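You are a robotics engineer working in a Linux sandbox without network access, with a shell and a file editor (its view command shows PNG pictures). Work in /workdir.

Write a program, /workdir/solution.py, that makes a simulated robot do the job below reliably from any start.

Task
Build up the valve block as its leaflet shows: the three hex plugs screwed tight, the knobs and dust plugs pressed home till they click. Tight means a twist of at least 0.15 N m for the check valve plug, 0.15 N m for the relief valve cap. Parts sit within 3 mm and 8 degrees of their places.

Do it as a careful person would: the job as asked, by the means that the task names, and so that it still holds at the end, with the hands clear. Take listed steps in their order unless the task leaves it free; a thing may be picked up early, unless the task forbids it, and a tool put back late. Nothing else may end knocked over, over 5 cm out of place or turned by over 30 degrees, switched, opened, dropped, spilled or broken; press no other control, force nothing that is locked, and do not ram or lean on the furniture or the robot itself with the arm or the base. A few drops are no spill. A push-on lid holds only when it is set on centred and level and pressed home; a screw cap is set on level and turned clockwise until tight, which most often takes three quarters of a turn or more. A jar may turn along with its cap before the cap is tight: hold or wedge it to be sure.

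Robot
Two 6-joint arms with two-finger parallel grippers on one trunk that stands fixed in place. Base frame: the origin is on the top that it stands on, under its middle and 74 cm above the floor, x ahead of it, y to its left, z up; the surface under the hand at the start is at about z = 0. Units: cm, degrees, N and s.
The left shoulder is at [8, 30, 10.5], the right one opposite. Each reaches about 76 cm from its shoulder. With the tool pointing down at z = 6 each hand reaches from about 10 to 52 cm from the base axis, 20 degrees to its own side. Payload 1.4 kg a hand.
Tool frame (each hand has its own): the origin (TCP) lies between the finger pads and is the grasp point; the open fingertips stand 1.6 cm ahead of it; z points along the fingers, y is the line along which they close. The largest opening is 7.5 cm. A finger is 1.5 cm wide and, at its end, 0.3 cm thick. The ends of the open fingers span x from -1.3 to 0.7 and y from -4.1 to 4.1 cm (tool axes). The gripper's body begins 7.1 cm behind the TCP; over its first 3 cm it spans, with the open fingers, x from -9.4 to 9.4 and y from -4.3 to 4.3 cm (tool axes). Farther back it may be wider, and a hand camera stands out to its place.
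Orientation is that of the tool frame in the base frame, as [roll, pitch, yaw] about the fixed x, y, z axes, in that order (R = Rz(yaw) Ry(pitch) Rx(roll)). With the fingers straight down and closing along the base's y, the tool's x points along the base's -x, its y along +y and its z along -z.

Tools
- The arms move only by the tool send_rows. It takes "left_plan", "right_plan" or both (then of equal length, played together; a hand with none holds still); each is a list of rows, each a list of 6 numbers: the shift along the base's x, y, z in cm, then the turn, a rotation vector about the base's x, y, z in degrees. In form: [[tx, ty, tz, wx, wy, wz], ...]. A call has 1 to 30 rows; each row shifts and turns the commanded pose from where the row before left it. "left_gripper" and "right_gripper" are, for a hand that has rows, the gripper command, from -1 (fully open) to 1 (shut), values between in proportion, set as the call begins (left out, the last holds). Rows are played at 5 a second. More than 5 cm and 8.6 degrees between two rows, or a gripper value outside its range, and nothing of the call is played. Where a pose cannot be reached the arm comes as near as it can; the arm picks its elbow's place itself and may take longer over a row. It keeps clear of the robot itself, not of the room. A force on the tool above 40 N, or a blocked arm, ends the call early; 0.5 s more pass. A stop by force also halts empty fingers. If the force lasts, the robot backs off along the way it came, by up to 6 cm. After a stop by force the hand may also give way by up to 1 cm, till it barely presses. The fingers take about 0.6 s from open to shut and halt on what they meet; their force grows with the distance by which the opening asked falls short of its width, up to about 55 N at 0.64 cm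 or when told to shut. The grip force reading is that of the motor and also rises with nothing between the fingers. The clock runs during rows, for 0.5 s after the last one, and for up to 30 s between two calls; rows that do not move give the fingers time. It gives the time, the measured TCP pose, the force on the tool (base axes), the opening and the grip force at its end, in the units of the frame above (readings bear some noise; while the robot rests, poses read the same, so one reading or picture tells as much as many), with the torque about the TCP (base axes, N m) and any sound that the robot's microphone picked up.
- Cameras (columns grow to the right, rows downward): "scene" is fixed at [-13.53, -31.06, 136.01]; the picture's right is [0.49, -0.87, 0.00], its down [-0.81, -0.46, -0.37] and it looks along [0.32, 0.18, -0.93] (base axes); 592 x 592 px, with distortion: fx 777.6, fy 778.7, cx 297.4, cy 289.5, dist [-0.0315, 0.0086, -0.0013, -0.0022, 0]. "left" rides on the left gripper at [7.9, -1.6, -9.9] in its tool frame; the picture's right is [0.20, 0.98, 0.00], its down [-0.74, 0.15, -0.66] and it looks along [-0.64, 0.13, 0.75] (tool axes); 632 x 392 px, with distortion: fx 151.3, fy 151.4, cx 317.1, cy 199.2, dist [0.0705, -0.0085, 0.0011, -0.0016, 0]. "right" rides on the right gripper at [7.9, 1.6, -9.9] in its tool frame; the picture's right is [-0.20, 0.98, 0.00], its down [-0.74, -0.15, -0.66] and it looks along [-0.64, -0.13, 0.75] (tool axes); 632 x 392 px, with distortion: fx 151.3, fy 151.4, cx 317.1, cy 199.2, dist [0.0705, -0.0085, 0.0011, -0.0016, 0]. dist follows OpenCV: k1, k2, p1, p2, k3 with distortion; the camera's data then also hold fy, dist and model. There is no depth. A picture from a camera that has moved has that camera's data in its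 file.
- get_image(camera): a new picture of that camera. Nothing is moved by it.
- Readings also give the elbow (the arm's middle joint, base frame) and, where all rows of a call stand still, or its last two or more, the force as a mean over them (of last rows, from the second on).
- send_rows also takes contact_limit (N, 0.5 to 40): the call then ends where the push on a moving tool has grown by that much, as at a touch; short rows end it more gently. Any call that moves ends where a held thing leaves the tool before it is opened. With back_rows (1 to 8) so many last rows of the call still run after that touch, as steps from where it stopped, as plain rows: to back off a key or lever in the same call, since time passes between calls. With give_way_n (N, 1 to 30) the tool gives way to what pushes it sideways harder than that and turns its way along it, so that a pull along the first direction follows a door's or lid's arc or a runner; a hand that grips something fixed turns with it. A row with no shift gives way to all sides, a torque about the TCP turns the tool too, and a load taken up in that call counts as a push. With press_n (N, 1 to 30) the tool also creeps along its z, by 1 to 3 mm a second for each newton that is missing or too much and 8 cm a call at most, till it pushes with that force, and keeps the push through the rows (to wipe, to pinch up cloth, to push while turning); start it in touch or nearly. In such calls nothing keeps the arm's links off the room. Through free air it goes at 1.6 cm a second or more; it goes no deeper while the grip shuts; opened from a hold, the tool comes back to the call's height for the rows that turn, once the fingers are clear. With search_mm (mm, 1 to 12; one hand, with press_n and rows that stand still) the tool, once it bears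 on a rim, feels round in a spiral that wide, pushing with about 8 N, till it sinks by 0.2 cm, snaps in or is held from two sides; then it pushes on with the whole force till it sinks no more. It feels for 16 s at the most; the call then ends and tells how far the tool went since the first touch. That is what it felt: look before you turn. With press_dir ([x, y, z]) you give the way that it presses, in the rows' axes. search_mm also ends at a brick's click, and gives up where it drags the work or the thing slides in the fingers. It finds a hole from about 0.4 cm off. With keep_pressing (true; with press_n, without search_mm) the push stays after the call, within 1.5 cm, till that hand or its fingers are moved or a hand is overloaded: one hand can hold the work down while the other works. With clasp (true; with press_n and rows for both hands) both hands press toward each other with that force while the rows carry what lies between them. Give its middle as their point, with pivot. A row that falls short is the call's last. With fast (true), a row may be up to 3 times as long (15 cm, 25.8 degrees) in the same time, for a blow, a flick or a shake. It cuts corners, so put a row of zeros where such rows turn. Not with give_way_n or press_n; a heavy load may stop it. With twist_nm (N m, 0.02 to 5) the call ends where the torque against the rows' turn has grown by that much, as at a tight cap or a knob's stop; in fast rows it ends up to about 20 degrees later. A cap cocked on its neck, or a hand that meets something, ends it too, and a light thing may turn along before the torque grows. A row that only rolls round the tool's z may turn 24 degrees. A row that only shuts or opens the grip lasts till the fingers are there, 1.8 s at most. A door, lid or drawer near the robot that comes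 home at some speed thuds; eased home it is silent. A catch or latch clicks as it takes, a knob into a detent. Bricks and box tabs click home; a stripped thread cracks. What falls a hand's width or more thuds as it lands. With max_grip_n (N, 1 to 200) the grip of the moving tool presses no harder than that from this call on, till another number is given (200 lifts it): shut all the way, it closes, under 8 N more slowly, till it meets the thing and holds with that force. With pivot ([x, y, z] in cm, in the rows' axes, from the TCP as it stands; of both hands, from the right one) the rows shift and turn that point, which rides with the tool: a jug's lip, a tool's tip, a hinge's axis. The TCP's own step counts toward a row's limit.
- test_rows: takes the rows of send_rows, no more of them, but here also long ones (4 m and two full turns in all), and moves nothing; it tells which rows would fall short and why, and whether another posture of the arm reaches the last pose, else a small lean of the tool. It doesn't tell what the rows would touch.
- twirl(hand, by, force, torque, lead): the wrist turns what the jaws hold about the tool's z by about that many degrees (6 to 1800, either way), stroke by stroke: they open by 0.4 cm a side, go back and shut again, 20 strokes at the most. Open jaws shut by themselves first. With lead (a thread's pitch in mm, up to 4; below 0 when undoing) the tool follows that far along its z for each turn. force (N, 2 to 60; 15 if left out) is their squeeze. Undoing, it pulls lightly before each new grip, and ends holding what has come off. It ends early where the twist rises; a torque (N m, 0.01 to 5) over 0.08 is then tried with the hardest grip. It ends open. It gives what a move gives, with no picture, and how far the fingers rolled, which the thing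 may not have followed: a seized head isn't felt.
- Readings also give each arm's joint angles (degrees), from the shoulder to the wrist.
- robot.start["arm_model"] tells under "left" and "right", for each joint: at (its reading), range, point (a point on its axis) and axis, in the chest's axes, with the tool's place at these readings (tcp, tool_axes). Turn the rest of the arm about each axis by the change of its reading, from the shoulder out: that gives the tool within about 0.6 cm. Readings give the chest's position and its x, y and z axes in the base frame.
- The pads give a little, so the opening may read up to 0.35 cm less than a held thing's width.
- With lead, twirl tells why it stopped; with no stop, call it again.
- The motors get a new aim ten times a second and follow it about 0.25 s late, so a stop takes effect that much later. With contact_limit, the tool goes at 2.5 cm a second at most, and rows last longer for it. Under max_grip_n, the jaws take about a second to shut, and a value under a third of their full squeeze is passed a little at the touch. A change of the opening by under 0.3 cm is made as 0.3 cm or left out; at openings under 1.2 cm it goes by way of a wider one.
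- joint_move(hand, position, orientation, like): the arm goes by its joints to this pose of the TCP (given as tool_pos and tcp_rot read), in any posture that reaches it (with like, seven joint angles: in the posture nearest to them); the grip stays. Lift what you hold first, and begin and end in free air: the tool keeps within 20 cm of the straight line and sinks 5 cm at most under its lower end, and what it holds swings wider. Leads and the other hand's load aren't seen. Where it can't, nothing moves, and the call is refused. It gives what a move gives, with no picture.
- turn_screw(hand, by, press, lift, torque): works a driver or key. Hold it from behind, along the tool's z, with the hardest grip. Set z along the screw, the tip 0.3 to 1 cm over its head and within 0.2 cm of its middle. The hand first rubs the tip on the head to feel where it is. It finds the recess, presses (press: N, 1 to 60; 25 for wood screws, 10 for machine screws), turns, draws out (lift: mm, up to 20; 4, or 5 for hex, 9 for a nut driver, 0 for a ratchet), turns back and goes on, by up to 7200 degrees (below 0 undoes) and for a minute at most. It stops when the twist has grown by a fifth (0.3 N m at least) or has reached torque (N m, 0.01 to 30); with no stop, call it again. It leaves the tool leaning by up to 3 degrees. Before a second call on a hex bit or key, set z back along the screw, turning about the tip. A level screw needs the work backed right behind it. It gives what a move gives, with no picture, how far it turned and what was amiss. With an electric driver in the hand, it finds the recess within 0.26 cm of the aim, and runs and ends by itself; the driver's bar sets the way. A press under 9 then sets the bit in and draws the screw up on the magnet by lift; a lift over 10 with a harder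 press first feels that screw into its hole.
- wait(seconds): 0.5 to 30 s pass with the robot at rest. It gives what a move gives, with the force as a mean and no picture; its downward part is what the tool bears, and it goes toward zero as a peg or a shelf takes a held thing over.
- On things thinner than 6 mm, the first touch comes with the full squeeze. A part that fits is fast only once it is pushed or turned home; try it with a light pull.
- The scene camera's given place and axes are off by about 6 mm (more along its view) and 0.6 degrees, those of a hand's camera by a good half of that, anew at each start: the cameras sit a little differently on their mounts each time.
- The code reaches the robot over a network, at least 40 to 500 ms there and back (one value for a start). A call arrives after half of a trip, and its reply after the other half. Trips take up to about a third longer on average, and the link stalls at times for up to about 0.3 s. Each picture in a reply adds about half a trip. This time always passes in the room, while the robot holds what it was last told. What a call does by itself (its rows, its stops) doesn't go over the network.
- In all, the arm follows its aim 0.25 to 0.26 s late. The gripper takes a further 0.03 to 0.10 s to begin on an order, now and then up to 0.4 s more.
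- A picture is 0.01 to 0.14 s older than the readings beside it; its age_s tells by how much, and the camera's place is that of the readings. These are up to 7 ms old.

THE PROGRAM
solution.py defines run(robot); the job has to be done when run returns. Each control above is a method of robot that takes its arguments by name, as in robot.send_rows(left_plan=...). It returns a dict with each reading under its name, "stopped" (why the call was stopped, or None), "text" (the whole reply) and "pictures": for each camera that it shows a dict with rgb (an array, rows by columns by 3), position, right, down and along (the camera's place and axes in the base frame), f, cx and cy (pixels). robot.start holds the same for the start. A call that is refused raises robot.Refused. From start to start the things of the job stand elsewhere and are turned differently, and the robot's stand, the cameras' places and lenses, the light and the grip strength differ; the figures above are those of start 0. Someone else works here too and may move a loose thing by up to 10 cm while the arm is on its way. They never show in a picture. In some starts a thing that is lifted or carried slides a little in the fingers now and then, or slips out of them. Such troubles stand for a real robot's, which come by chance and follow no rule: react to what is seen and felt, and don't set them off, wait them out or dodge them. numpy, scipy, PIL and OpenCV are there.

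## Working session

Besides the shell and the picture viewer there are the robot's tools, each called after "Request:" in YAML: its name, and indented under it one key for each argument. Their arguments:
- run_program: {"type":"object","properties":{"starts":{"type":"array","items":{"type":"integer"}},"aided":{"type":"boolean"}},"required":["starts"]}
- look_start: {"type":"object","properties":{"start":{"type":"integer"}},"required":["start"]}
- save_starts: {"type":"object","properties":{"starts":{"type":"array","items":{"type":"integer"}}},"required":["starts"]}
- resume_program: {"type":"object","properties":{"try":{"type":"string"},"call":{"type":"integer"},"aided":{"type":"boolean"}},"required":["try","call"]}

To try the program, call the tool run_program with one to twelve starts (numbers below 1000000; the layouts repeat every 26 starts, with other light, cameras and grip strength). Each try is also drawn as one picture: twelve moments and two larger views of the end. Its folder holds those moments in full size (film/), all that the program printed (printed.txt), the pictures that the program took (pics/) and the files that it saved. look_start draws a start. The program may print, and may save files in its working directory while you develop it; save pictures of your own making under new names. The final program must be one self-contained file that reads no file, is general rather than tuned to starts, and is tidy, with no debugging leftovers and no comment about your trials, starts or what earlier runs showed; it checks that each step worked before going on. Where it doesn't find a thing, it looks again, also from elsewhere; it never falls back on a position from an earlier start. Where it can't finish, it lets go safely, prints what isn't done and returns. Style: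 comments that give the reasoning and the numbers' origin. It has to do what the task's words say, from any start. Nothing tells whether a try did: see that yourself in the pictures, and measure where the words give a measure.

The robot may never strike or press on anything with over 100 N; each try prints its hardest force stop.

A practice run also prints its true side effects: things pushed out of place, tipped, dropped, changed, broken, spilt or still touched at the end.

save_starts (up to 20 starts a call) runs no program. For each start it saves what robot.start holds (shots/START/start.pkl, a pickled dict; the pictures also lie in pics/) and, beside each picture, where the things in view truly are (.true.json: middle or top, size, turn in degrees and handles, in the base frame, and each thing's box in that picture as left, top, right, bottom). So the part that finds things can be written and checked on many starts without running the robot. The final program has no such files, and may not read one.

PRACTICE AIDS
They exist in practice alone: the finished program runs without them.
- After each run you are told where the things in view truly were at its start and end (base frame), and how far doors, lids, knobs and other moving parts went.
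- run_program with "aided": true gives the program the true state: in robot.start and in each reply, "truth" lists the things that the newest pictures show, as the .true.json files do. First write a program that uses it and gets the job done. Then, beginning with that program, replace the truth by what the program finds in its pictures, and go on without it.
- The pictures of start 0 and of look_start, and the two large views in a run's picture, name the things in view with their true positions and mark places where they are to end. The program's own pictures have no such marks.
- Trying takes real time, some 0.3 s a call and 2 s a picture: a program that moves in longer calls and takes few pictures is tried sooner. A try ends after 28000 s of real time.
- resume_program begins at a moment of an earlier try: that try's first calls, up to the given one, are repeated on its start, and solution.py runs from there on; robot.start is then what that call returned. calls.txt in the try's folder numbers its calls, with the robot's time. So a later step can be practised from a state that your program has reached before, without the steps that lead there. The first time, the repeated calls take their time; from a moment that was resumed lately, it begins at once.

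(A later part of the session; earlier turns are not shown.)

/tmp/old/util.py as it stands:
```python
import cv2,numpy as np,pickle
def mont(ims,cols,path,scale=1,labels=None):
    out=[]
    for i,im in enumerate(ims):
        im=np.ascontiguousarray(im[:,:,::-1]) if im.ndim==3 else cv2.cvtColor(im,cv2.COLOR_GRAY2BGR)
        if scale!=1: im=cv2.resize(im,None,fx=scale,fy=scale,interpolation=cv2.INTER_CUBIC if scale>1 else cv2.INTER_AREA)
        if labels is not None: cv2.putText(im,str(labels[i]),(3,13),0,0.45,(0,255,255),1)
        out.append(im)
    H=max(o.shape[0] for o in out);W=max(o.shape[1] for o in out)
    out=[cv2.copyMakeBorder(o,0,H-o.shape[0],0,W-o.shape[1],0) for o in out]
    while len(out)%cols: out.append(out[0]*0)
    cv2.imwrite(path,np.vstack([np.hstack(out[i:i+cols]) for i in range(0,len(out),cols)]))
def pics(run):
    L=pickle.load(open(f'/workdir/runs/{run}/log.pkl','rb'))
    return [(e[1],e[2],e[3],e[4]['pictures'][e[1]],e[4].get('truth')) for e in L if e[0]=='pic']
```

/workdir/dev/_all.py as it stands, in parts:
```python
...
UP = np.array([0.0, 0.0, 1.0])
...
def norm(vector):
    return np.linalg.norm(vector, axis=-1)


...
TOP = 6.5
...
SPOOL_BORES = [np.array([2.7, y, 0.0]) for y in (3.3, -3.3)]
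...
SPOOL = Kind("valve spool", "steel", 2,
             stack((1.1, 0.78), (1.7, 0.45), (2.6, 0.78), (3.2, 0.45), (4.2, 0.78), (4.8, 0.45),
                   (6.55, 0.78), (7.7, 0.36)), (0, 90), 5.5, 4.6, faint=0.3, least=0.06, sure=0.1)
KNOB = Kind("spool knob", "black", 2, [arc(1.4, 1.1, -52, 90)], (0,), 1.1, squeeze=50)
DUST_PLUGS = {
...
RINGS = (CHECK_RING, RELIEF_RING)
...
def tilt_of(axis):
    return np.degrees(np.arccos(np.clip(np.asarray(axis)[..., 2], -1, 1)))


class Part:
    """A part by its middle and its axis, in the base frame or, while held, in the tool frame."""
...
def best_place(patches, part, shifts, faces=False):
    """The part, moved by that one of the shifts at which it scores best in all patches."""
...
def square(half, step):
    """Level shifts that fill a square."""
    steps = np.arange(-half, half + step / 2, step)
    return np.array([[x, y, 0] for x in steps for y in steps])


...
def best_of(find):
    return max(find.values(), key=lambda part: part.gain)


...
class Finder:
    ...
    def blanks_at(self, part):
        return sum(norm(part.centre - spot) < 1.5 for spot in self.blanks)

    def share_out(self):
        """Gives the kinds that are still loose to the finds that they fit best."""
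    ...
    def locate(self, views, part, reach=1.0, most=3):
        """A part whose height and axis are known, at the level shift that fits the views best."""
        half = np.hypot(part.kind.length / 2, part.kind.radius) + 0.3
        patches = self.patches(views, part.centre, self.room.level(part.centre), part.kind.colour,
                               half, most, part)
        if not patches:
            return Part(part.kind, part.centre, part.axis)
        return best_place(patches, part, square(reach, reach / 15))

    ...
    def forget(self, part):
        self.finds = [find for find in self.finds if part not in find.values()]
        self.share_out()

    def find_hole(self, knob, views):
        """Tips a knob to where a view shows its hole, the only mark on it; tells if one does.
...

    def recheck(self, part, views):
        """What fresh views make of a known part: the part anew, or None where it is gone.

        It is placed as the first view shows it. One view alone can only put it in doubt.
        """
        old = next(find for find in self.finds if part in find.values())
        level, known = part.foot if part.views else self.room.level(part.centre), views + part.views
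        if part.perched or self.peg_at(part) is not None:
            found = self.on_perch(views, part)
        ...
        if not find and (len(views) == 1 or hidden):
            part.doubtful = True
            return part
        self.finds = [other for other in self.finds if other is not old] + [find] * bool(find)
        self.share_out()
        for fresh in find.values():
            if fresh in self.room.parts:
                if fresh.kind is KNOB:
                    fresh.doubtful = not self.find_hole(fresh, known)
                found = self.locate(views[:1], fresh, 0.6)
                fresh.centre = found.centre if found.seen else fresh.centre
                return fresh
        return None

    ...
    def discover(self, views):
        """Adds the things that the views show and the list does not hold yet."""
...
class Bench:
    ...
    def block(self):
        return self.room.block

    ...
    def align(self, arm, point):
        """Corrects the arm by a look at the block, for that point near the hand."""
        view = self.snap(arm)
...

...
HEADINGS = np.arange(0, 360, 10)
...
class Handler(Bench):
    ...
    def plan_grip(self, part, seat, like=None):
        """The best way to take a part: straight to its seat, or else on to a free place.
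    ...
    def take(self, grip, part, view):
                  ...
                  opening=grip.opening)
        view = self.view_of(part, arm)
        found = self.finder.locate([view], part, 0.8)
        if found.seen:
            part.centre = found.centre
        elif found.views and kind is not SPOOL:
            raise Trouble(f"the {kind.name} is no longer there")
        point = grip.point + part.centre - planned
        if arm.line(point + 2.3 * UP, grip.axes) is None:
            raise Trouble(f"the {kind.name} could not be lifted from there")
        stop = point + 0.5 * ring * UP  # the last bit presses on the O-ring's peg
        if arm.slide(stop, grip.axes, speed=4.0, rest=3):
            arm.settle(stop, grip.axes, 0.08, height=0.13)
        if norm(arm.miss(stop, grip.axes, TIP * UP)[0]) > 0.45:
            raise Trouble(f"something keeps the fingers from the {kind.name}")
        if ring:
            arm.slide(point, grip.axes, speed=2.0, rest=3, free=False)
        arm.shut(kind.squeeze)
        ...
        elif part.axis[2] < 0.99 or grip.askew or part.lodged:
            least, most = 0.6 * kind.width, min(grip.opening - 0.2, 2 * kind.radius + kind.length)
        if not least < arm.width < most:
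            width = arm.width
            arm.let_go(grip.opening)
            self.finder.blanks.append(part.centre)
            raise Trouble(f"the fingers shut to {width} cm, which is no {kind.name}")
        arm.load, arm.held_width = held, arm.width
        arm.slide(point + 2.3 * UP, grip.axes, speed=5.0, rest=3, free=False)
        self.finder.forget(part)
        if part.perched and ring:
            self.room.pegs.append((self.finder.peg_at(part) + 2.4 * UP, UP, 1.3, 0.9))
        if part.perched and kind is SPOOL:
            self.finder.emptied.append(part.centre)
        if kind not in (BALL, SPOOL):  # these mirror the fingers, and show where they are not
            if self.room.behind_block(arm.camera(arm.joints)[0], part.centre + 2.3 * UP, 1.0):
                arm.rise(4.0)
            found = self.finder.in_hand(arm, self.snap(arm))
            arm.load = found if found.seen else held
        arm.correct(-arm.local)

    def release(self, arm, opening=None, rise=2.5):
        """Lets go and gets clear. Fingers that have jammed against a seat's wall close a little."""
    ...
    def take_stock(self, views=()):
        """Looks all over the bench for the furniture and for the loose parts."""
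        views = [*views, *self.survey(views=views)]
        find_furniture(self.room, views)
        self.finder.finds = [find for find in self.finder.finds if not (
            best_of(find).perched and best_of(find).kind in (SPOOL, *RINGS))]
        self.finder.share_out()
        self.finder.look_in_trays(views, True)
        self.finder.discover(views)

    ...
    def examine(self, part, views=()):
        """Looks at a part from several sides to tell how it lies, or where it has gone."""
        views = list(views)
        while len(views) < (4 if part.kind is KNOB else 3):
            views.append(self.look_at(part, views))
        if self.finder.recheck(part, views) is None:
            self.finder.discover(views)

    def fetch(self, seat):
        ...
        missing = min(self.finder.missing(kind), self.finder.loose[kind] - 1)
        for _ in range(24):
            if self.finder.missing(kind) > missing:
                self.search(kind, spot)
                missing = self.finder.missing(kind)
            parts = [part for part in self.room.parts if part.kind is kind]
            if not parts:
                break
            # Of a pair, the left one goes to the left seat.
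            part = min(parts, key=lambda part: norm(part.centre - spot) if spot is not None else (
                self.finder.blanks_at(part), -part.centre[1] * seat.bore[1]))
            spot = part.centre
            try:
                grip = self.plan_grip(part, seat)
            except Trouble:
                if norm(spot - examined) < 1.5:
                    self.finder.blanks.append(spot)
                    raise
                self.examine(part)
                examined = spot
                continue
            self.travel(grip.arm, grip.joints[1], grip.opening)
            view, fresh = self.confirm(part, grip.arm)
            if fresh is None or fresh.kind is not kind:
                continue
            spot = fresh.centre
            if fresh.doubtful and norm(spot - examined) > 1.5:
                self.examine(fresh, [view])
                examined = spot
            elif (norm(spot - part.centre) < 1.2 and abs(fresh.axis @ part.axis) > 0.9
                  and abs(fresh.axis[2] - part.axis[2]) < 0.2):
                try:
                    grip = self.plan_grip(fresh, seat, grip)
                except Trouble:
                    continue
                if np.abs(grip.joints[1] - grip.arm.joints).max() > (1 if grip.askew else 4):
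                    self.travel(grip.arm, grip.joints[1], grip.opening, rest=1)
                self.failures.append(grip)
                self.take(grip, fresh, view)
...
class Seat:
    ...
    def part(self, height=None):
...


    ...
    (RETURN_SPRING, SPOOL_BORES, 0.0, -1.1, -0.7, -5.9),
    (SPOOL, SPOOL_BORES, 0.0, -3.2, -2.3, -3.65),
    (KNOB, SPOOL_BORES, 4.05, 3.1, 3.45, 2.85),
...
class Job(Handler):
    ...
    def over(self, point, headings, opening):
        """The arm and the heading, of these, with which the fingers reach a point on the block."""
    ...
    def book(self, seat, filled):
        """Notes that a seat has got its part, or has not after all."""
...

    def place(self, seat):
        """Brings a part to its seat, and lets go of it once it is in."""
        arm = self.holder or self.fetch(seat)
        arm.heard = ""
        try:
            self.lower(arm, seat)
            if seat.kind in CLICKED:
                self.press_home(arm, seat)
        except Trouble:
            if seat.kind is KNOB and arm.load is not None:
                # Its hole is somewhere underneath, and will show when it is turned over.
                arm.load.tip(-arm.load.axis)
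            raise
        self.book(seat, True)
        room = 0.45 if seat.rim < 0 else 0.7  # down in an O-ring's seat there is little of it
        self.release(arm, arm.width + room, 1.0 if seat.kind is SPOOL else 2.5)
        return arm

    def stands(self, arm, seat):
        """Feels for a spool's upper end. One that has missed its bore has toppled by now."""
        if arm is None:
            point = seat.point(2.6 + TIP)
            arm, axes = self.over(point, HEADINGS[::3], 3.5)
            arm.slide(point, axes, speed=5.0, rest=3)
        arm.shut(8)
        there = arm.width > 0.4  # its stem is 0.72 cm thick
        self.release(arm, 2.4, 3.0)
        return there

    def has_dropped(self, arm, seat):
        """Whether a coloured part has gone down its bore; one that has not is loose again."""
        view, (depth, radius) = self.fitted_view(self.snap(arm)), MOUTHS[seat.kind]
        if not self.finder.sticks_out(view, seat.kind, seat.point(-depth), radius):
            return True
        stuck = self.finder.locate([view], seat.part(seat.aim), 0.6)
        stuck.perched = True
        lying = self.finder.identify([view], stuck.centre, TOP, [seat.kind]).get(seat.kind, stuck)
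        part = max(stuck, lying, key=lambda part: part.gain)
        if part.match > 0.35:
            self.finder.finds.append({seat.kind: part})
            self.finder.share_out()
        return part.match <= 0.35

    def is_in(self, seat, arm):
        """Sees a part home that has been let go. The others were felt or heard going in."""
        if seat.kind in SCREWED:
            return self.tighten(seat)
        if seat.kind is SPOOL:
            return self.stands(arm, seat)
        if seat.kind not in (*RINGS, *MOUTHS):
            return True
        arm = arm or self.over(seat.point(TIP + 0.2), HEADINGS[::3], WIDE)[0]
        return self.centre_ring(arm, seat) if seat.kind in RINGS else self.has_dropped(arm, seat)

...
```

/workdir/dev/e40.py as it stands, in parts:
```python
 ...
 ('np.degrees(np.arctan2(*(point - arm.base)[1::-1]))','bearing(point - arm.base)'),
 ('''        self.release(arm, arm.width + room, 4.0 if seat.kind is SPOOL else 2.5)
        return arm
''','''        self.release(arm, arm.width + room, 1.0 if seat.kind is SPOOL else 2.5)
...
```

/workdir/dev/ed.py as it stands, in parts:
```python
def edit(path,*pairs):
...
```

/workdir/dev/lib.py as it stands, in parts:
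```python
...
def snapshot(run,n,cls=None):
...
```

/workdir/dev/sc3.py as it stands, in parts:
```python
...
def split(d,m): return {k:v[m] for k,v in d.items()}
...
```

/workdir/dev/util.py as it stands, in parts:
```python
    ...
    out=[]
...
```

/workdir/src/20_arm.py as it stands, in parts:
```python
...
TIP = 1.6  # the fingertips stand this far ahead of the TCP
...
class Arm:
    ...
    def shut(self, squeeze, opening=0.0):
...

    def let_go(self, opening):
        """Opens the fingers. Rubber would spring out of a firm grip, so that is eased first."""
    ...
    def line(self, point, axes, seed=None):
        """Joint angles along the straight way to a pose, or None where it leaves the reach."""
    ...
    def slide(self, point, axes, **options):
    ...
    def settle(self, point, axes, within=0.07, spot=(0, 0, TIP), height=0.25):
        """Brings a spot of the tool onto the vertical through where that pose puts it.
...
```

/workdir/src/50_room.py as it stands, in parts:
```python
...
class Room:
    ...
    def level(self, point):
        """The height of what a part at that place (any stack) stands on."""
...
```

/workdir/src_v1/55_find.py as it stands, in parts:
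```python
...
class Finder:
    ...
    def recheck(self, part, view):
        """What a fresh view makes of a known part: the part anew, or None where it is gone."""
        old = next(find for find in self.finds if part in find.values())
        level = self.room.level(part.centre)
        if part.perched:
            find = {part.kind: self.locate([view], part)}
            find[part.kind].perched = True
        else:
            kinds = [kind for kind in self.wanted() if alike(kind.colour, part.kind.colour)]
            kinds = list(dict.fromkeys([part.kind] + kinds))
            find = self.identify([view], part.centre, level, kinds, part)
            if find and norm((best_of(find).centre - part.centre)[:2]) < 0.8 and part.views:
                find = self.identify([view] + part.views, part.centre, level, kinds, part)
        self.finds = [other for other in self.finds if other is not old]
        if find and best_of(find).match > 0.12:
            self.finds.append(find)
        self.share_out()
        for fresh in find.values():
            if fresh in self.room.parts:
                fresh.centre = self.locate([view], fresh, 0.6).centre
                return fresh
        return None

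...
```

View /workdir/v/a.png

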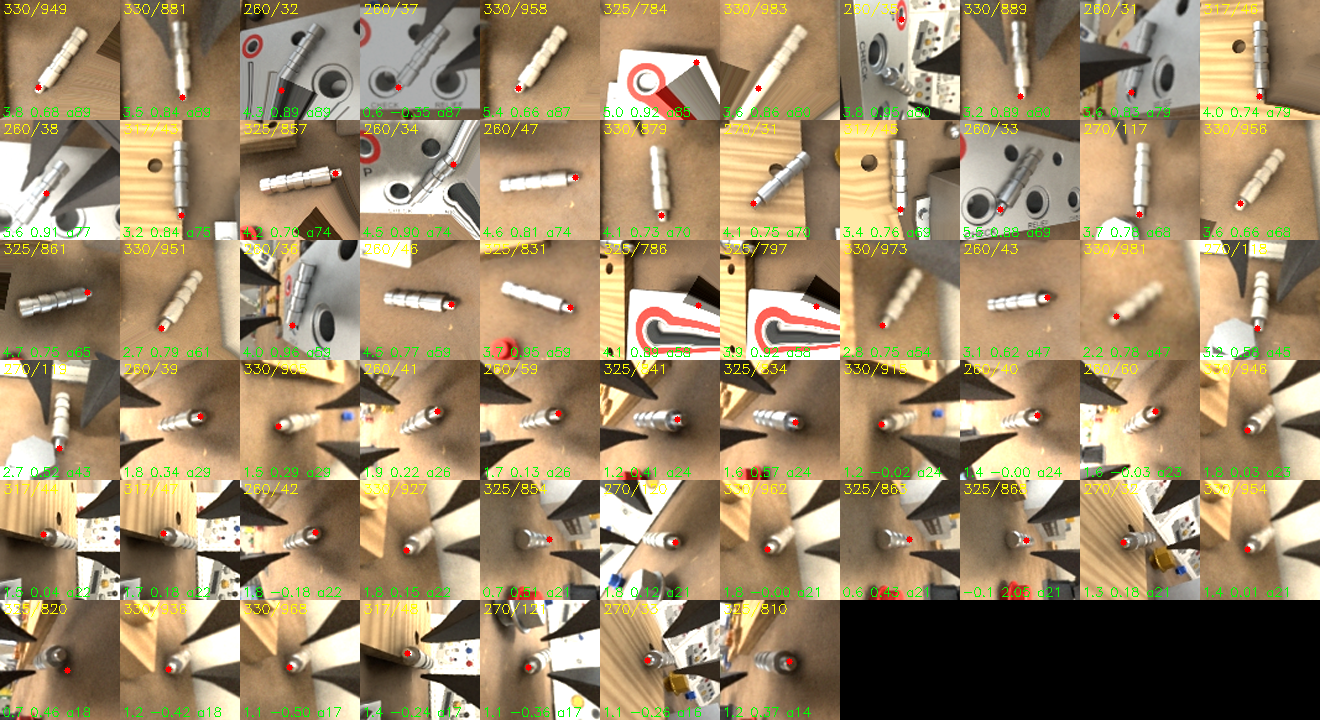

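```bash
cd /workdir; sed -n 92,165p src/40_parts.py; cat dev/inject.py dev/g41.py; cat dev/ed.py
```

```text
SCREWED = (RELIEF_CAP, CHECK_PLUG)
CLICKED = (KNOB, *DUST_PLUGS.values())


def across(axis):
    """Two unit vectors square to an axis and to each other."""
    first = unit(np.cross(axis, [1.0, 0, 0] if abs(axis[0]) < 0.8 else [0, 1.0, 0]))
    return np.array([first, np.cross(axis, first)])


def tilt_of(axis):
    return np.degrees(np.arccos(np.clip(np.asarray(axis)[..., 2], -1, 1)))


class Part:
    """A part by its middle and its axis, in the base frame or, while held, in the tool frame."""

    ROUND = circle(20)[:, :2]

    def __init__(self, kind, centre, axis=UP):
        self.kind = kind
        self.centre, self.axis = np.array(centre, float), unit(np.array(axis, float))
        # What the pictures said of it: the views, its score in them and the share of a full one.
        self.views, self.gain, self.match = [], 0.0, 0.0
        self.doubtful = False  # another pose would fit them nearly as well
        self.perched = False  # in a hole or on a peg, which fixes its height and its axis

    @property
    def lodged(self):
        """Whether it is stuck in the mouth of its bore, where it leans by an unknown angle."""
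        return self.perched and self.kind not in (SPOOL, KNOB, *RINGS)

    @property
    def seen(self):
        return self.match > self.kind.least

    def at(self, height):
        """The point of its axis at that height above its lower end."""
        return self.centre + (np.asarray(height)[..., None] - self.kind.length / 2) * self.axis

    @property
    def foot(self):
        """The height of its lowest point."""
        return self.centre[2] - self.kind.depth(self.axis)

    def points(self, rings):
        spokes = self.ROUND @ across(self.axis)
        return self.at(rings[:, 0])[:, None] + rings[:, 1, None, None] * spokes

    def posed(self, origin, axes):
        return Part(self.kind, origin + axes @ self.centre, axes @ self.axis)

    def seen_from(self, origin, axes):
        return self.posed(-axes.T @ origin, axes.T)

    def tip(self, axis):
        """Turns it about its waist."""
        self.centre = self.at(self.kind.waist) + (self.kind.length / 2 - self.kind.waist) * axis
        self.axis = axis

    def clashes(self, other):
        """Whether two parts would take up the same room, beyond the errors of their places."""
        reach = sum(min(part.kind.radius, part.kind.length / 2) for part in (self, other))
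        return norm(self.centre - other.centre) < max(1.2, reach - 0.6)

    def rods(self):
        return [(self.at((piece[0, 0] + piece[-1, 0]) / 2), self.axis, piece[:, 1].max(),
                 (piece[-1, 0] - piece[0, 0]) / 2) for piece in self.kind.pieces]

    def balls(self):
        radius = min(self.kind.radius, self.kind.length / 2)
        heights = np.linspace(radius, self.kind.length - radius, 2 + int(self.kind.length / 2))
        centres = self.at(heights)
        if self.kind in RINGS:
# ---- dev only: drops parts on purpose, to exercise the recovery
import json as _json
_INJ={}
def _layout(robot):
    T=robot.start['truth']
    def d(i):
        U=_json.load(open(f'/workdir/shots/{i}/pics/000_scene.true.json'))['things']
        return sum(min([50]+[norm(np.array(t['centre'])-u['centre']) for u in U if u['name']==t['name']]) for t in T)
    return min(range(26),key=d)
def _drop(arm,why):
    _INJ.clear(); note('NOTE inject',why,arm.load.kind.name,arm.load.posed(*arm.pose()).centre)
    if arm.load.kind is SPOOL:
        p,A=arm.pose(); q=arm.line(p+UP,A@turn([0,-20,0]))
        if q is not None: _follow2(arm,q,speed=6.0)
    load,arm.load=arm.load,None
    arm.hold(3,arm.width+1.0); arm.load=load; arm.hold(5,0.0)
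_follow2=Arm.follow
def _fol2(self,path,*a,**k):
    if _STATE['time']>LIMIT+100: raise SystemError('dev time limit')
    if _INJ and self.load is not None:
        names=[f.name for f in _tb.extract_stack()[-8:]]; R=_INJ['rng']
        if _INJ.get('type')=='A' and 'take' in names:
            _follow2(self,path,*a,**k); p,A=self.pose(); w=R.uniform(0,7)
            q=self.line(p+R.uniform(.4,1.3)*np.array([np.cos(w),np.sin(w),0]),A)
            if q is not None: _follow2(self,q,speed=4.0)
            _drop(self,'lift')
        if _INJ.get('type')=='B' and 'travel' in names and np.abs(self.joints-np.asarray(path)[-1]).max()>10:
            P=np.vstack([self.joints,path]); W=np.vstack([np.linspace(*l,20,endpoint=False) for l in zip(P,P[1:])])
            n=int(R.uniform(.1,.95)*len(W)); _follow2(self,[*P[1:1+n//20],W[n]],*a,**k); _drop(self,'travel')
        if _INJ.get('type')=='C' and 'hover' in names and 'travel' not in names: _drop(self,'hover')
    return _follow2(self,path,*a,**k)
Arm.follow=_fol2
def MODE(robot):
    L=_layout(robot); kinds,quiet,seed=GROUPS(L); R=np.random.default_rng(seed+L); note('NOTE layout',L)
    job=Job(robot); job.prepare(); dead=[]
    for seat in job.seats:
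        if seat.kind not in kinds or any(np.allclose(seat.bore,b) for b in dead): continue
        _INJ.clear()
        if seat.kind not in quiet:
            p=[.6,.4,0] if seat.kind in RINGS else [0,1,0] if seat.kind is SPOOL else [.2,.65,.15]
            _INJ.update(type=R.choice(list('ABC'),p=p),rng=R)
        t=_STATE['time']
        try: job.persist(seat); print('ok',seat.kind.name,round(_STATE['time']-t))
        except SETBACKS as e:
            print('FAILED',seat.kind.name,e,round(_STATE['time']-t)); note('!! FAILED',e); dead.append(seat.bore); _INJ.clear(); job.stand_back(); seat.done=True
        if _STATE['time']>LIMIT: break
    _INJ.clear(); job.stand_back()
LIMIT=1250
def GROUPS(L):
    if L in (2,4,5,8,12,22): return (RETURN_SPRING,SPOOL,KNOB),KINDS,41
    return (SPOOL,),(),41
def edit(path,*pairs):
    path=path if path.startswith('/') else __import__('glob').glob('/workdir/src/'+path+'*')[0]
    s=open(path).read()
    for p in pairs:
        if len(p)==2:
            a,b=p; assert s.count(a)==1,(path,a,s.count(a)); s=s.replace(a,b)
        else:
            a,z,b=p; assert s.count(a)==1,(path,a,s.count(a)); i=s.index(a); j=s.index(z,i+1) if z else len(s); s=s[:i]+b+s[j:]
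    open(path,'w').write(s)
```

```bash
cd /workdir; grep -n "def unclear" -A26 src/50_room.py | cut -d- -f2-; grep -n "def behind_block" -A8 src/50_room.py | cut -d- -f2-; grep -n "def level" -A16 src/50_room.py | cut -d- -f2-; grep -n "def tall" -A8 src/50_room.py | cut -d- -f2-; grep -n "def align" -A26 src/60_look.py | cut -d- -f2-; grep -n "def travel" -A50 src/60_look.py | cut -d- -f2-
```

```text
95:    def unclear(self, view, points, level, grey=False):
        """Where a view cannot tell about parts that stand on that level.

        That is where something is in front, and for grey parts also where grey things are behind.
        """
        way = points - view.eye
        reach, rays = norm(way), unit(way)
        if grey:
            reach = np.maximum(reach, (level - view.eye[2]) / np.minimum(rays[..., 2], -1e-3) + 0.3)
        unclear = lookup(view.hidden, view.pixel(points)) > 0
        plates = [(arm.base, np.eye(3), np.array([3.9, 10.3, 0.5])) for arm in self.arms]
        for box in self.boxes() + plates:
            if box[2][2] > level + 0.1 and not (grey and any(box is tray for tray in self.trays)):
                unclear |= meets_box(view.eye, rays, reach, box[0], box[1], box[2] + 0.15 * grey)
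        for tray in self.trays if grey and level < 1 else ():
            unclear |= meets_box(view.eye, rays, norm(way), *tray)
        for centre, radius in zip(*view.bulk):
            along = rays @ (centre - view.eye)
            unclear |= ((norm(centre - view.eye) ** 2 - along ** 2 < radius ** 2)
                        & (along > 0) & (along < reach + radius * grey))
        return unclear

    def behind_block(self, eye, points, margin):
        """Whether the block, grown by a margin, hides points from an eye (any stacks)."""
        middle, axes, half = self.body()[0]
        return meets_box(eye, unit(points - eye), norm(points - eye), middle, axes, half + margin)

117:    def behind_block(self, eye, points, margin):
        """Whether the block, grown by a margin, hides points from an eye (any stacks)."""
        middle, axes, half = self.body()[0]
        return meets_box(eye, unit(points - eye), norm(points - eye), middle, axes, half + margin)

    def tall(self):
        """The built-in parts that stand out of the block."""
        return [part for part in self.fitted if part.at(part.kind.length)[2] > TOP + 0.3]

80:    def level(self, point):
        """The height of what a part at that place (any stack) stands on."""
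        flat = np.asarray(point) * [1, 1, 0]
        return np.max([np.zeros(flat.shape[:-1])] + [
            half[2] * (box_distance(flat, centre, axes, half) < 0)
            for centre, axes, half in self.boxes() if half[2] < 8], axis=0)

    def bears(self, part):
        """Whether a part can lie there: within the error of its place, not sunk nor afloat."""
        balls = part.balls()
        gaps = [box_distance(balls[:, :3], *box) for box in self.boxes() if box[2][2] < 8]
        sunk = np.max(balls[:, 3] - (gaps + [rod_distance(balls[:, :3], *bolt)
                                             for bolt in self.bolts()]))
        return sunk < 0.55 and self.level(part.centre + 0.6 * circle(6)).max() > part.foot - 0.1

    def unclear(self, view, points, level, grey=False):
        """Where a view cannot tell about parts that stand on that level.
122:    def tall(self):
        """The built-in parts that stand out of the block."""
        return [part for part in self.fitted if part.at(part.kind.length)[2] > TOP + 0.3]

    @staticmethod
    def blank_out(view, mask, parts):
        """Marks the pixels that show these parts, as far as they stand out of the block."""
        for part in parts:
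            outline = part.points(part.kind.rings + [0, 0.15]).reshape(-1, 3)
93:    def align(self, arm, point):
        """Corrects the arm by a look at the block, for that point near the hand."""
        view = self.snap(arm)
        fitted = self.fitted_view(view)
        arm.correct(fitted.eye + fitted.axes @ view.axes.T @ (point - view.eye) - point)
        return fitted

    def find_mount(self, arm):
        views = []
        for opening in (WIDE, 0.0, 2.8):
            arm.hold(5, opening)
            views.append(arm.picture())
        fit_mount(arm, views)

    def calibrate_arm(self, arm):
        """Looks at the block from six unlike postures and fits the joints' offsets to that."""
        middle = self.block.origin[:2]
        postures = self.lookouts(arm, middle - [16, 22], middle + [12, 22], 900)
        hidden = hand_mask(arm, WIDE)
        worth = np.array([self.block.in_sight(view, hidden).sum()
                          / max(norm(view.eye - self.block.origin), 17) ** 2
                          for view in map(arm.view_from, postures)])
        if (worth > 0.2).sum() < 6:
            return False
        postures = postures[worth >= max(0.2, np.sort(worth)[-40:][0])]
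        visited, good = [arm.joints], 0
        for _ in range(12):
27:    def travel(self, arm, goal, opening=None, rest=4):
        """Takes an arm to a posture by a clear way, with the other arm folded away.

        An arm that is held up backs off the way it came, and keeps away from there.
        """
        for other in self.arms:
            if other is not arm and not other.folded and goal is not arm.home:
                self.travel(other, other.home, rest=1)
        for _ in range(3):
            path = np.vstack([arm.joints, self.room.route(arm, goal, max(arm.width, opening or 0))])
            if arm.follow(path[1:], speed=15 if arm.load else 25, rest=rest, opening=opening):
                return
            arm.snags.append(arm.joints)
            way = np.vstack([np.linspace(*leg, 12, endpoint=False) for leg in zip(path, path[1:])])
            away = length(way, arm.joints)
            back = way[:away.argmin() + 1][::-1]
            arm.follow(back[:1 + (length(back, arm.joints) < 7).sum()], speed=10, free=False)
            if length(goal, arm.snags[-1]) < 4:
                break
        raise Trouble(f"the {arm.hand} arm did not get there")

    def view_from(self, arm, goal):
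        """A picture from that posture or, if the arm cannot get there, from where it is."""
        with suppress(Trouble):
            self.travel(arm, goal, WIDE)
        return self.snap(arm)

    def snap(self, arm):
        """A hand's picture, with what its own hand and the rest of the robot hide in it."""
        return self.furnish(arm.picture())

    def furnish(self, view):
        view.hidden = hand_mask(view.arm, view.opening)
        bulks = [[column[4 * (arm is view.arm):] for column in arm.bulk()] for arm in self.arms]
        mast = [np.outer([0, 4, 8, 12, 16, 20], UP), np.array([5.6, 5.6, 3.5, 3.5, 3.5, 3.5])]
        view.bulk = [np.concatenate(column) for column in zip(mast, *bulks)]
        return view

    def lookouts(self, arm, low, high, count=500, heights=(12, 16)):
        """Random postures in free air, with the TCP over that part of the bench."""
        random = self.room.random
        points = np.c_[random.uniform(low, high, (count, 2)), random.uniform(*heights, count)]
        outward = bearing(points - arm.base)
        axes = turn(outward[:, None] * UP) @ turn(random.uniform(0, 30, (count, 1)) * [0, -1, 0])
        axes = axes @ aimed(random.uniform(-105, 105, count), 0, random.uniform(-8, 8, count))
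        joints, reached = arm.solve(points, axes)
        joints = joints[reached]
        return joints[self.room.clearance(arm, joints, WIDE) > 1.5] if len(joints) else joints

    def sight(self, view, reaches=(4, 2.5, 1.5), spread=(0.15, 0.4)):
        """Fits a hand's view to the block, and learns from it. None if the block is not seen."""
```

```bash
cd /workdir/dev; export OMP_NUM_THREADS=1; cp -r ../src ../src_042; python - <<'E'
from ed import edit
edit('40',("""(6.55, 0.78), (7.7, 0.36)), (0, 90), 5.5, 4.6, faint=0.3, least=0.06, sure=0.1)
""","""(6.55, 0.78), (7.7, 0.36)), (0, 90), 4.0, 3.4, faint=0.3, least=0.06, sure=0.1,
             squeeze=50)
"""),
("""    @property
    def seen(self):""","""    @property
    def in_tray(self):
        \"\"\"Whether it is in its tray's hole or on its peg, and so goes where the tray goes.\"\"\"
        return self.perched and self.kind in (SPOOL, *RINGS) and self.centre[2] < TOP - 1.5

    @property
    def seen(self):"""))
edit('55',("""        patches = self.patches(views, part.centre, self.room.level(part.centre), part.kind.colour,
                               half, most, part)
        if not patches:
""","""        level = self.room.level(part.centre)
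        patches = self.patches(views, part.centre, level, part.kind.colour, half, most, part)
        if not patches or part.foot < level - 3:  # or too little of it stands out of its bore
"""),
("""    def recheck(self, part, views):""","""    def find_stem(self, spool, views):
        \"\"\"Turns a lying spool end for end about its thick body, if the views fit that better.

        Only its stem, 1.15 cm long, tells the ends apart, so each view may place it for itself.
        \"\"\"
        turned = Part(SPOOL, spool.centre - 1.15 * spool.axis, -spool.axis)
        patches = self.patches(views, (spool.centre + turned.centre) / 2,
                               self.room.level(spool.centre), SPOOL.colour, 4.8, skip=spool)
        best = max(spool, turned, key=lambda part: sum(
            best_place([patch], part, square(1.2, 0.1), True).gain for patch in patches))
        spool.centre, spool.axis = best.centre, best.axis

    def recheck(self, part, views):"""),
("""                    fresh.doubtful = not self.find_hole(fresh, known)
""","""                    fresh.doubtful = not self.find_hole(fresh, known)
                if fresh.kind is SPOOL and abs(fresh.axis[2]) < 0.5:
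                    self.find_stem(fresh, known)
"""))
edit('70',("""        if arm.line(point + 2.3 * UP, grip.axes) is None:
""","""        lift = max(2.3, self.room.level(part.centre) + 1.2 - part.foot) * UP  # out of any hole
        if arm.line(point + lift, grip.axes) is None:
"""),
("""        arm.slide(point + 2.3 * UP, grip.axes, speed=5.0, rest=3, free=False)
""","""        arm.slide(point + lift, grip.axes, speed=5.0, rest=3, free=False)
"""),
("""part.centre + 2.3 * UP, 1.0):""","""part.centre + lift, 1.0):"""),
("""        if part.perched and kind is SPOOL:
""","""        if part.in_tray and kind is SPOOL:
"""),
("""        self.finder.finds = [find for find in self.finder.finds if not (
            best_of(find).perched and best_of(find).kind in (SPOOL, *RINGS))]
""","""        self.finder.finds = [find for find in self.finder.finds if not best_of(find).in_tray]
"""),
("""        if self.finder.recheck(part, views) is None:
            self.finder.discover(views)
""","""        fresh = self.finder.recheck(part, views)
        if part.in_tray and (fresh is None or fresh.doubtful):  # its tray may have been moved
            self.take_stock(views)
        elif fresh is None:
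            self.finder.discover(views)
"""),
("""            # Of a pair, the left one goes to the left seat.
""","""            # Of a pair, one that is on the block goes first, or else the left one to the left seat.
"""),
("""                self.finder.blanks_at(part), -part.centre[1] * seat.bore[1]))
""","""                self.finder.blanks_at(part), self.room.level(part.centre) < TOP,
                -part.centre[1] * seat.bore[1]))
"""),
("""            spot = fresh.centre
            if fresh.doubtful""","""            spot, along = fresh.centre, fresh.axis @ part.axis
            if fresh.doubtful"""),
("""            elif (norm(spot - part.centre) < 1.2 and abs(fresh.axis @ part.axis) > 0.9
""","""            elif (norm(spot - part.centre) < 1.2 and max(along, -along * kind.reversible) > 0.9
"""))
edit('80',("""(SPOOL, SPOOL_BORES, 0.0, -3.2, -2.3, -3.65)""","""(SPOOL, SPOOL_BORES, 0.0, -2.2, -1.4, -3.65)"""),
("""        self.release(arm, arm.width + room, 1.0 if seat.kind is SPOOL else 2.5)
""","""        self.release(arm, arm.width + room, 4.0 if seat.kind is SPOOL else 2.5)
"""),
("""    def stands(self, arm, seat):""","""    def has_dropped""","""    def stands(self, seat):
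        \"\"\"Feels for a spool's stem, which is 0.72 cm thick and ends 4.05 cm over the block.

        A spool that has missed its bore has toppled by now. One that is upside down ends 1.1 cm
        lower, with its stem in the spring, and is loose again.
        \"\"\"
        point = seat.point(3.35 + TIP)
        arm, axes = self.over(point, HEADINGS[::3], 3.5)
        self.align(arm, point)
        for point in (point, point - 1.3 * UP):
            arm.slide(point, axes, speed=5.0, rest=3)
            arm.settle(point, axes, 0.12, height=0.15)
            arm.shut(8)
            width = arm.width
            if 0.4 < width < 1.1:
                self.release(arm, 3.0)
                return True
            arm.let_go(3.5)
        self.release(arm, 3.5, 4.0)
        if width > 1.1:
            spool = Part(SPOOL, seat.part(seat.rest - 1.1).centre, -UP)
            spool.gain, spool.match, spool.perched = 2.0, 2.0, True
            self.finder.finds.append({SPOOL: spool})
        return False

"""),
("""            return self.stands(arm, seat)
""","""            return self.stands(seat)
"""))
E
grep -n "TOP\b" ../src/50_room.py | head; grep -n "stands\|find_hole" harness.py job.py; grep -n "def rise" -A16 ../src/20_arm.py | cut -d- -f2-; grep -n "def settle" -A26 ../src/20_arm.py | cut -d- -f2-;  grep -n "def hold" -A12 ../src/20_arm.py | cut -d- -f2-
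```

```text
5:TRAY_TOP = 1.8
6:TRAY_HALF = np.array([11.0, 9.0, TRAY_TOP])
7:KIT_HALF = np.array([12.1, 11.6, TRAY_TOP])  # the tray of another kit, which stands to the left
9:BOLTS = [[0, y, 0.9 - TOP] for y in (12.9, -12.9)]  # the heads in the middle of those
62:        return [(middle, axes, np.r_[BLOCK_HALF, TOP]), (middle, axes, FOOT_HALF)]
124:        return [part for part in self.fitted if part.at(part.kind.length)[2] > TOP + 0.3]
131:            fill_hull(mask, view.pixel(np.maximum(outline, [-99, -99, TOP])))
job.py:58:_trace(Handler,'touch'); _trace(Job,'over'); _trace(Job,'centre_ring'); _trace(Job,'stands'); _trace(Job,'ring_offset',lambda j,r,arm,seat:_fit1(j,r,seat)); _trace(Job,'has_dropped'); _trace(Handler,'take_stock',before=lambda j,*a:note('  STOCK'),quiet=True); _trace(Handler,'examine')
job.py:69:_trace(Finder,'find_hole',lambda f,r,k,v:k.axis); _trace(Handler,'plan_rest')
381:    def rise(self, height):
        """Goes up by that much along the fingers' faces, or as far as the reach allows."""
        point, axes = self.pose()
        way = unit(UP - axes[2, 1] * axes[:, 1])
        for share in (1, 0.7, 0.4):
            path = self.line(point + share * height * way, axes)
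            if path is not None:
                return self.follow(path, speed=6.0, rest=2, free=False)
        return False

    def feel(self, step, depth, firm=False):
        """Goes down by steps till something bears the tool; gives the pose at that touch.

        Friction can feign a light touch, so a firm one has to last through one more step.
        """
        (point, axes), touch = self.pose(), None
        for drop in np.arange(step, depth + 1.2, step):
417:    def settle(self, point, axes, within=0.07, spot=(0, 0, TIP), height=0.25):
        """Brings a spot of the tool onto the vertical through where that pose puts it.

        The last tenths of a millimetre are made with the wrist alone, whose lever is short.
        """
        spot = np.asarray(spot, float)
        for _ in range(6):
            off, angle = self.miss(point, axes, spot)
            if norm(off[:2]) > 0.35 or abs(off[2]) > height or angle > 2:
                moved = self.slide(point, axes, speed=5.0, rest=3)
            elif norm(off[:2]) > within:
                now, now_axes, points, spindles = self.chain(self.joints)
                ease = np.array([0.25, 0.05, 0.05, 1.0, 1.0, 0.3])
                pull = np.cross(spindles, now + now_axes @ spot - points)[:, :2].T * ease
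                step = np.degrees(ease * (np.linalg.pinv(pull) @ off[:2]))
                moved = self.follow([self.joints + step], rest=3)
            else:
                return True
            if not moved:
                break
        return False

    def can_reach(self, path, slack=0.6, sink=0.6):
        """Whether the robot lets the hand pass these postures, with room round the last one.

        It knows best where it would meet its own body, so it is asked wherever that is near.
        """
274:    def hold(self, rows, opening=None):
        self.send(np.zeros((rows, 6)), opening)

    def shut(self, squeeze, opening=0.0):
        self.orders = dict(max_grip_n=squeeze)
        self.hold(7, opening)

    def let_go(self, opening):
        """Opens the fingers. Rubber would spring out of a firm grip, so that is eased first."""
        eased = self.load is not None and self.load.kind in RINGS
        self.load = None
        if eased:
            self.shut(2)
```

```bash
cd /workdir/dev; export OMP_NUM_THREADS=1; cat reg.py; ls ../runs/038_start27 | head -30 | tr '\n' ' '
```

```text
"""plan every part of a run's first snapshot, in the leaflet's order; print the odd ones"""
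from lib import *
import time
for run in sys.argv[1:]:
    d=f'/workdir/runs/{run}'
    n=min(int(f.split('_')[-1][:-4]) for f in glob.glob(d+'/snap_*')); job,_=snapshot(run,n); out=[]; t0=time.time()
    for seat in job.seats:
        P=[p for p in job.room.parts if p.kind is seat.kind]
        if not P: out.append('MISSING '+seat.kind.name); continue
        p=min(P,key=lambda p:-p.centre[1]*seat.bore[1])
        try:
            g=job.plan_grip(p,seat); g2=job.plan_grip(p,seat,g)
            if g.risk>1.2 or g.askew or not g.direct: out.append(f'{p.kind.name}{p.centre[:2].round()} t{tilt_of(p.axis):.0f} risk {g.risk:.1f}'+' askew'*g.askew+' indirect'*(not g.direct))
        except Trouble: out.append(f'NOWAY {p.kind.name} {p.centre.round(1)}')
        job.finder.forget(p); job.book(seat,True)
    print(run,round(time.time()-t0),'s:','; '.join(out),flush=True)
calls.txt film film.png log.pkl notes.txt pics printed.txt snap_1039.pkl snap_1125.pkl snap_1227.pkl snap_126.pkl snap_1318.pkl snap_1382.pkl snap_1486.pkl snap_155.pkl snap_238.pkl snap_269.pkl snap_297.pkl snap_331.pkl snap_360.pkl snap_392.pkl snap_521.pkl snap_628.pkl snap_66.pkl snap_739.pkl snap_761.pkl snap_813.pkl snap_844.pkl snap_873.pkl snap_903.pkl 
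```

```bash
cd /workdir/dev; export OMP_NUM_THREADS=1; cat > regsp.py <<'E'
from lib import *
import time
seen={}
for d in sorted(glob.glob('/workdir/runs/03[5-8]_start*'),reverse=True):
    run=d.split('/')[-1]; L=int(run[9:])%26
    S=sorted(int(f.split('_')[-1][:-4]) for f in glob.glob(d+'/snap_*'))
    if L in seen or not S: continue
    seen[L]=1
    job,_=snapshot(run,S[0]); out=[]
    for seat in job.seats:
        P=[p for p in job.room.parts if p.kind is seat.kind]
        if not P: continue
        p=min(P,key=lambda p:-p.centre[1]*seat.bore[1])
        if seat.kind is SPOOL:
            try:
                g=job.plan_grip(p,seat); out.append(f'{g.arm.hand[0]} tilt {tilt_of(-g.axes[:,2]):.0f} risk {g.risk:.1f}'+' askew'*g.askew+' indirect'*(not g.direct))
            except Trouble: out.append(f'NOWAY {p.centre.round(1)}')
        job.finder.forget(p); job.book(seat,True)
        if seat.kind is SPOOL:
            job.travel=lambda *a,**k:None
            try: job.over(seat.point(3.35+TIP),HEADINGS[::3],3.5)
            except Trouble: out.append('NO OVER')
            if seat.bore[1]<0:
                job.book(seat,False); s=Part(SPOOL,seat.part(seat.rest-1.1).centre,-UP); s.gain=s.match=2.;s.perched=True; job.finder.finds.append({SPOOL:s}); job.finder.share_out()
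                try:
                    g=job.plan_grip(s,seat); out.append(f'pull {g.arm.hand[0]} tilt {tilt_of(-g.axes[:,2]):.0f} risk {g.risk:.1f} lift {g.arm.line(g.point+6*UP,g.axes) is not None}')
                except Trouble: out.append('NO PULL')
                break
    print(L,run,'; '.join(out),flush=True)
E
timeout 570 python regsp.py
```

```text
5 038_start31 l tilt 0 risk 0.0; r tilt 0 risk 0.0; pull r tilt 43 risk 1.1 lift True
17 038_start303 l tilt 0 risk 0.0; r tilt 0 risk 0.0; pull r tilt 43 risk 1.1 lift True
3 038_start289 l tilt 0 risk 0.0; r tilt 0 risk 0.0; pull r tilt 43 risk 1.1 lift True
2 038_start288 l tilt 12 risk 0.0; r tilt 0 risk 0.0; pull r tilt 43 risk 1.1 lift True
0 038_start286 l tilt 0 risk 0.0; r tilt 0 risk 0.0; pull r tilt 43 risk 1.1 lift True
18 038_start278 l tilt 0 risk 0.0; r tilt 0 risk 0.0; pull r tilt 43 risk 1.1 lift True
16 038_start276 l tilt 0 risk 0.0; r tilt 0 risk 0.0; pull r tilt 43 risk 1.1 lift True
14 038_start274 l tilt 0 risk 0.0; r tilt 0 risk 0.0; pull r tilt 43 risk 1.1 lift True
13 038_start273 r tilt 0 risk 0.0; r tilt 0 risk 0.0; pull r tilt 43 risk 1.1 lift True
1 038_start27 l tilt 0 risk 0.0; r tilt 12 risk 0.0; pull l tilt 43 risk 1.1 lift True
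25 037_start285 l tilt 0 risk 0.0; r tilt 0 risk 0.0; pull r tilt 43 risk 1.1 lift True
24 037_start284 l tilt 0 risk 0.0; r tilt 0 risk 0.0; pull r tilt 43 risk 1.1 lift True
23 037_start283 l tilt 0 risk 0.0; r tilt 0 risk 0.0; pull r tilt 43 risk 1.1 lift True
22 037_start282 l tilt 12 risk 0.0; r tilt 0 risk 0.0; pull r tilt 43 risk 1.1 lift True
21 037_start281 l tilt 0 risk 0.0; r tilt 0 risk 0.0; pull r tilt 43 risk 1.1 lift True
20 037_start280 l tilt 12 risk 0.0; r tilt 0 risk 0.0; pull r tilt 43 risk 1.1 lift True
19 037_start279 l tilt 0 risk 0.0; r tilt 0 risk 0.0; pull r tilt 43 risk 1.1 lift True
8 037_start268 l tilt 12 risk 0.0; r tilt 0 risk 0.0; pull r tilt 43 risk 1.1 lift True
10 036_start270 l tilt 12 risk 0.0; r tilt 0 risk 0.0; pull r tilt 43 risk 1.1 lift True
11 036_start245 l tilt 12 risk 0.0; r tilt 0 risk 0.0; pull r tilt 43 risk 1.1 lift True
15 036_start223 l tilt 12 risk 0.0; r tilt 0 risk 0.0; pull r tilt 43 risk 1.1 lift True
12 036_start220 l tilt 12 risk 0.0; r tilt 0 risk 0.0; pull r tilt 43 risk 1.1 lift True
4 036_start212 r tilt 0 risk 0.0; r tilt 0 risk 0.0; pull r tilt 43 risk 1.1 lift True
9 035_start243 l tilt 12 risk 0.0; r tilt 0 risk 0.0; pull r tilt 43 risk 1.1 lift True
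7 035_start241 l tilt 0 risk 0.0; r tilt 0 risk 0.0; pull l tilt 43 risk 1.1 lift True
6 035_start240 l tilt 0 risk 0.0; r tilt 0 risk 0.0; pull r tilt 43 risk 1.1 lift True
```

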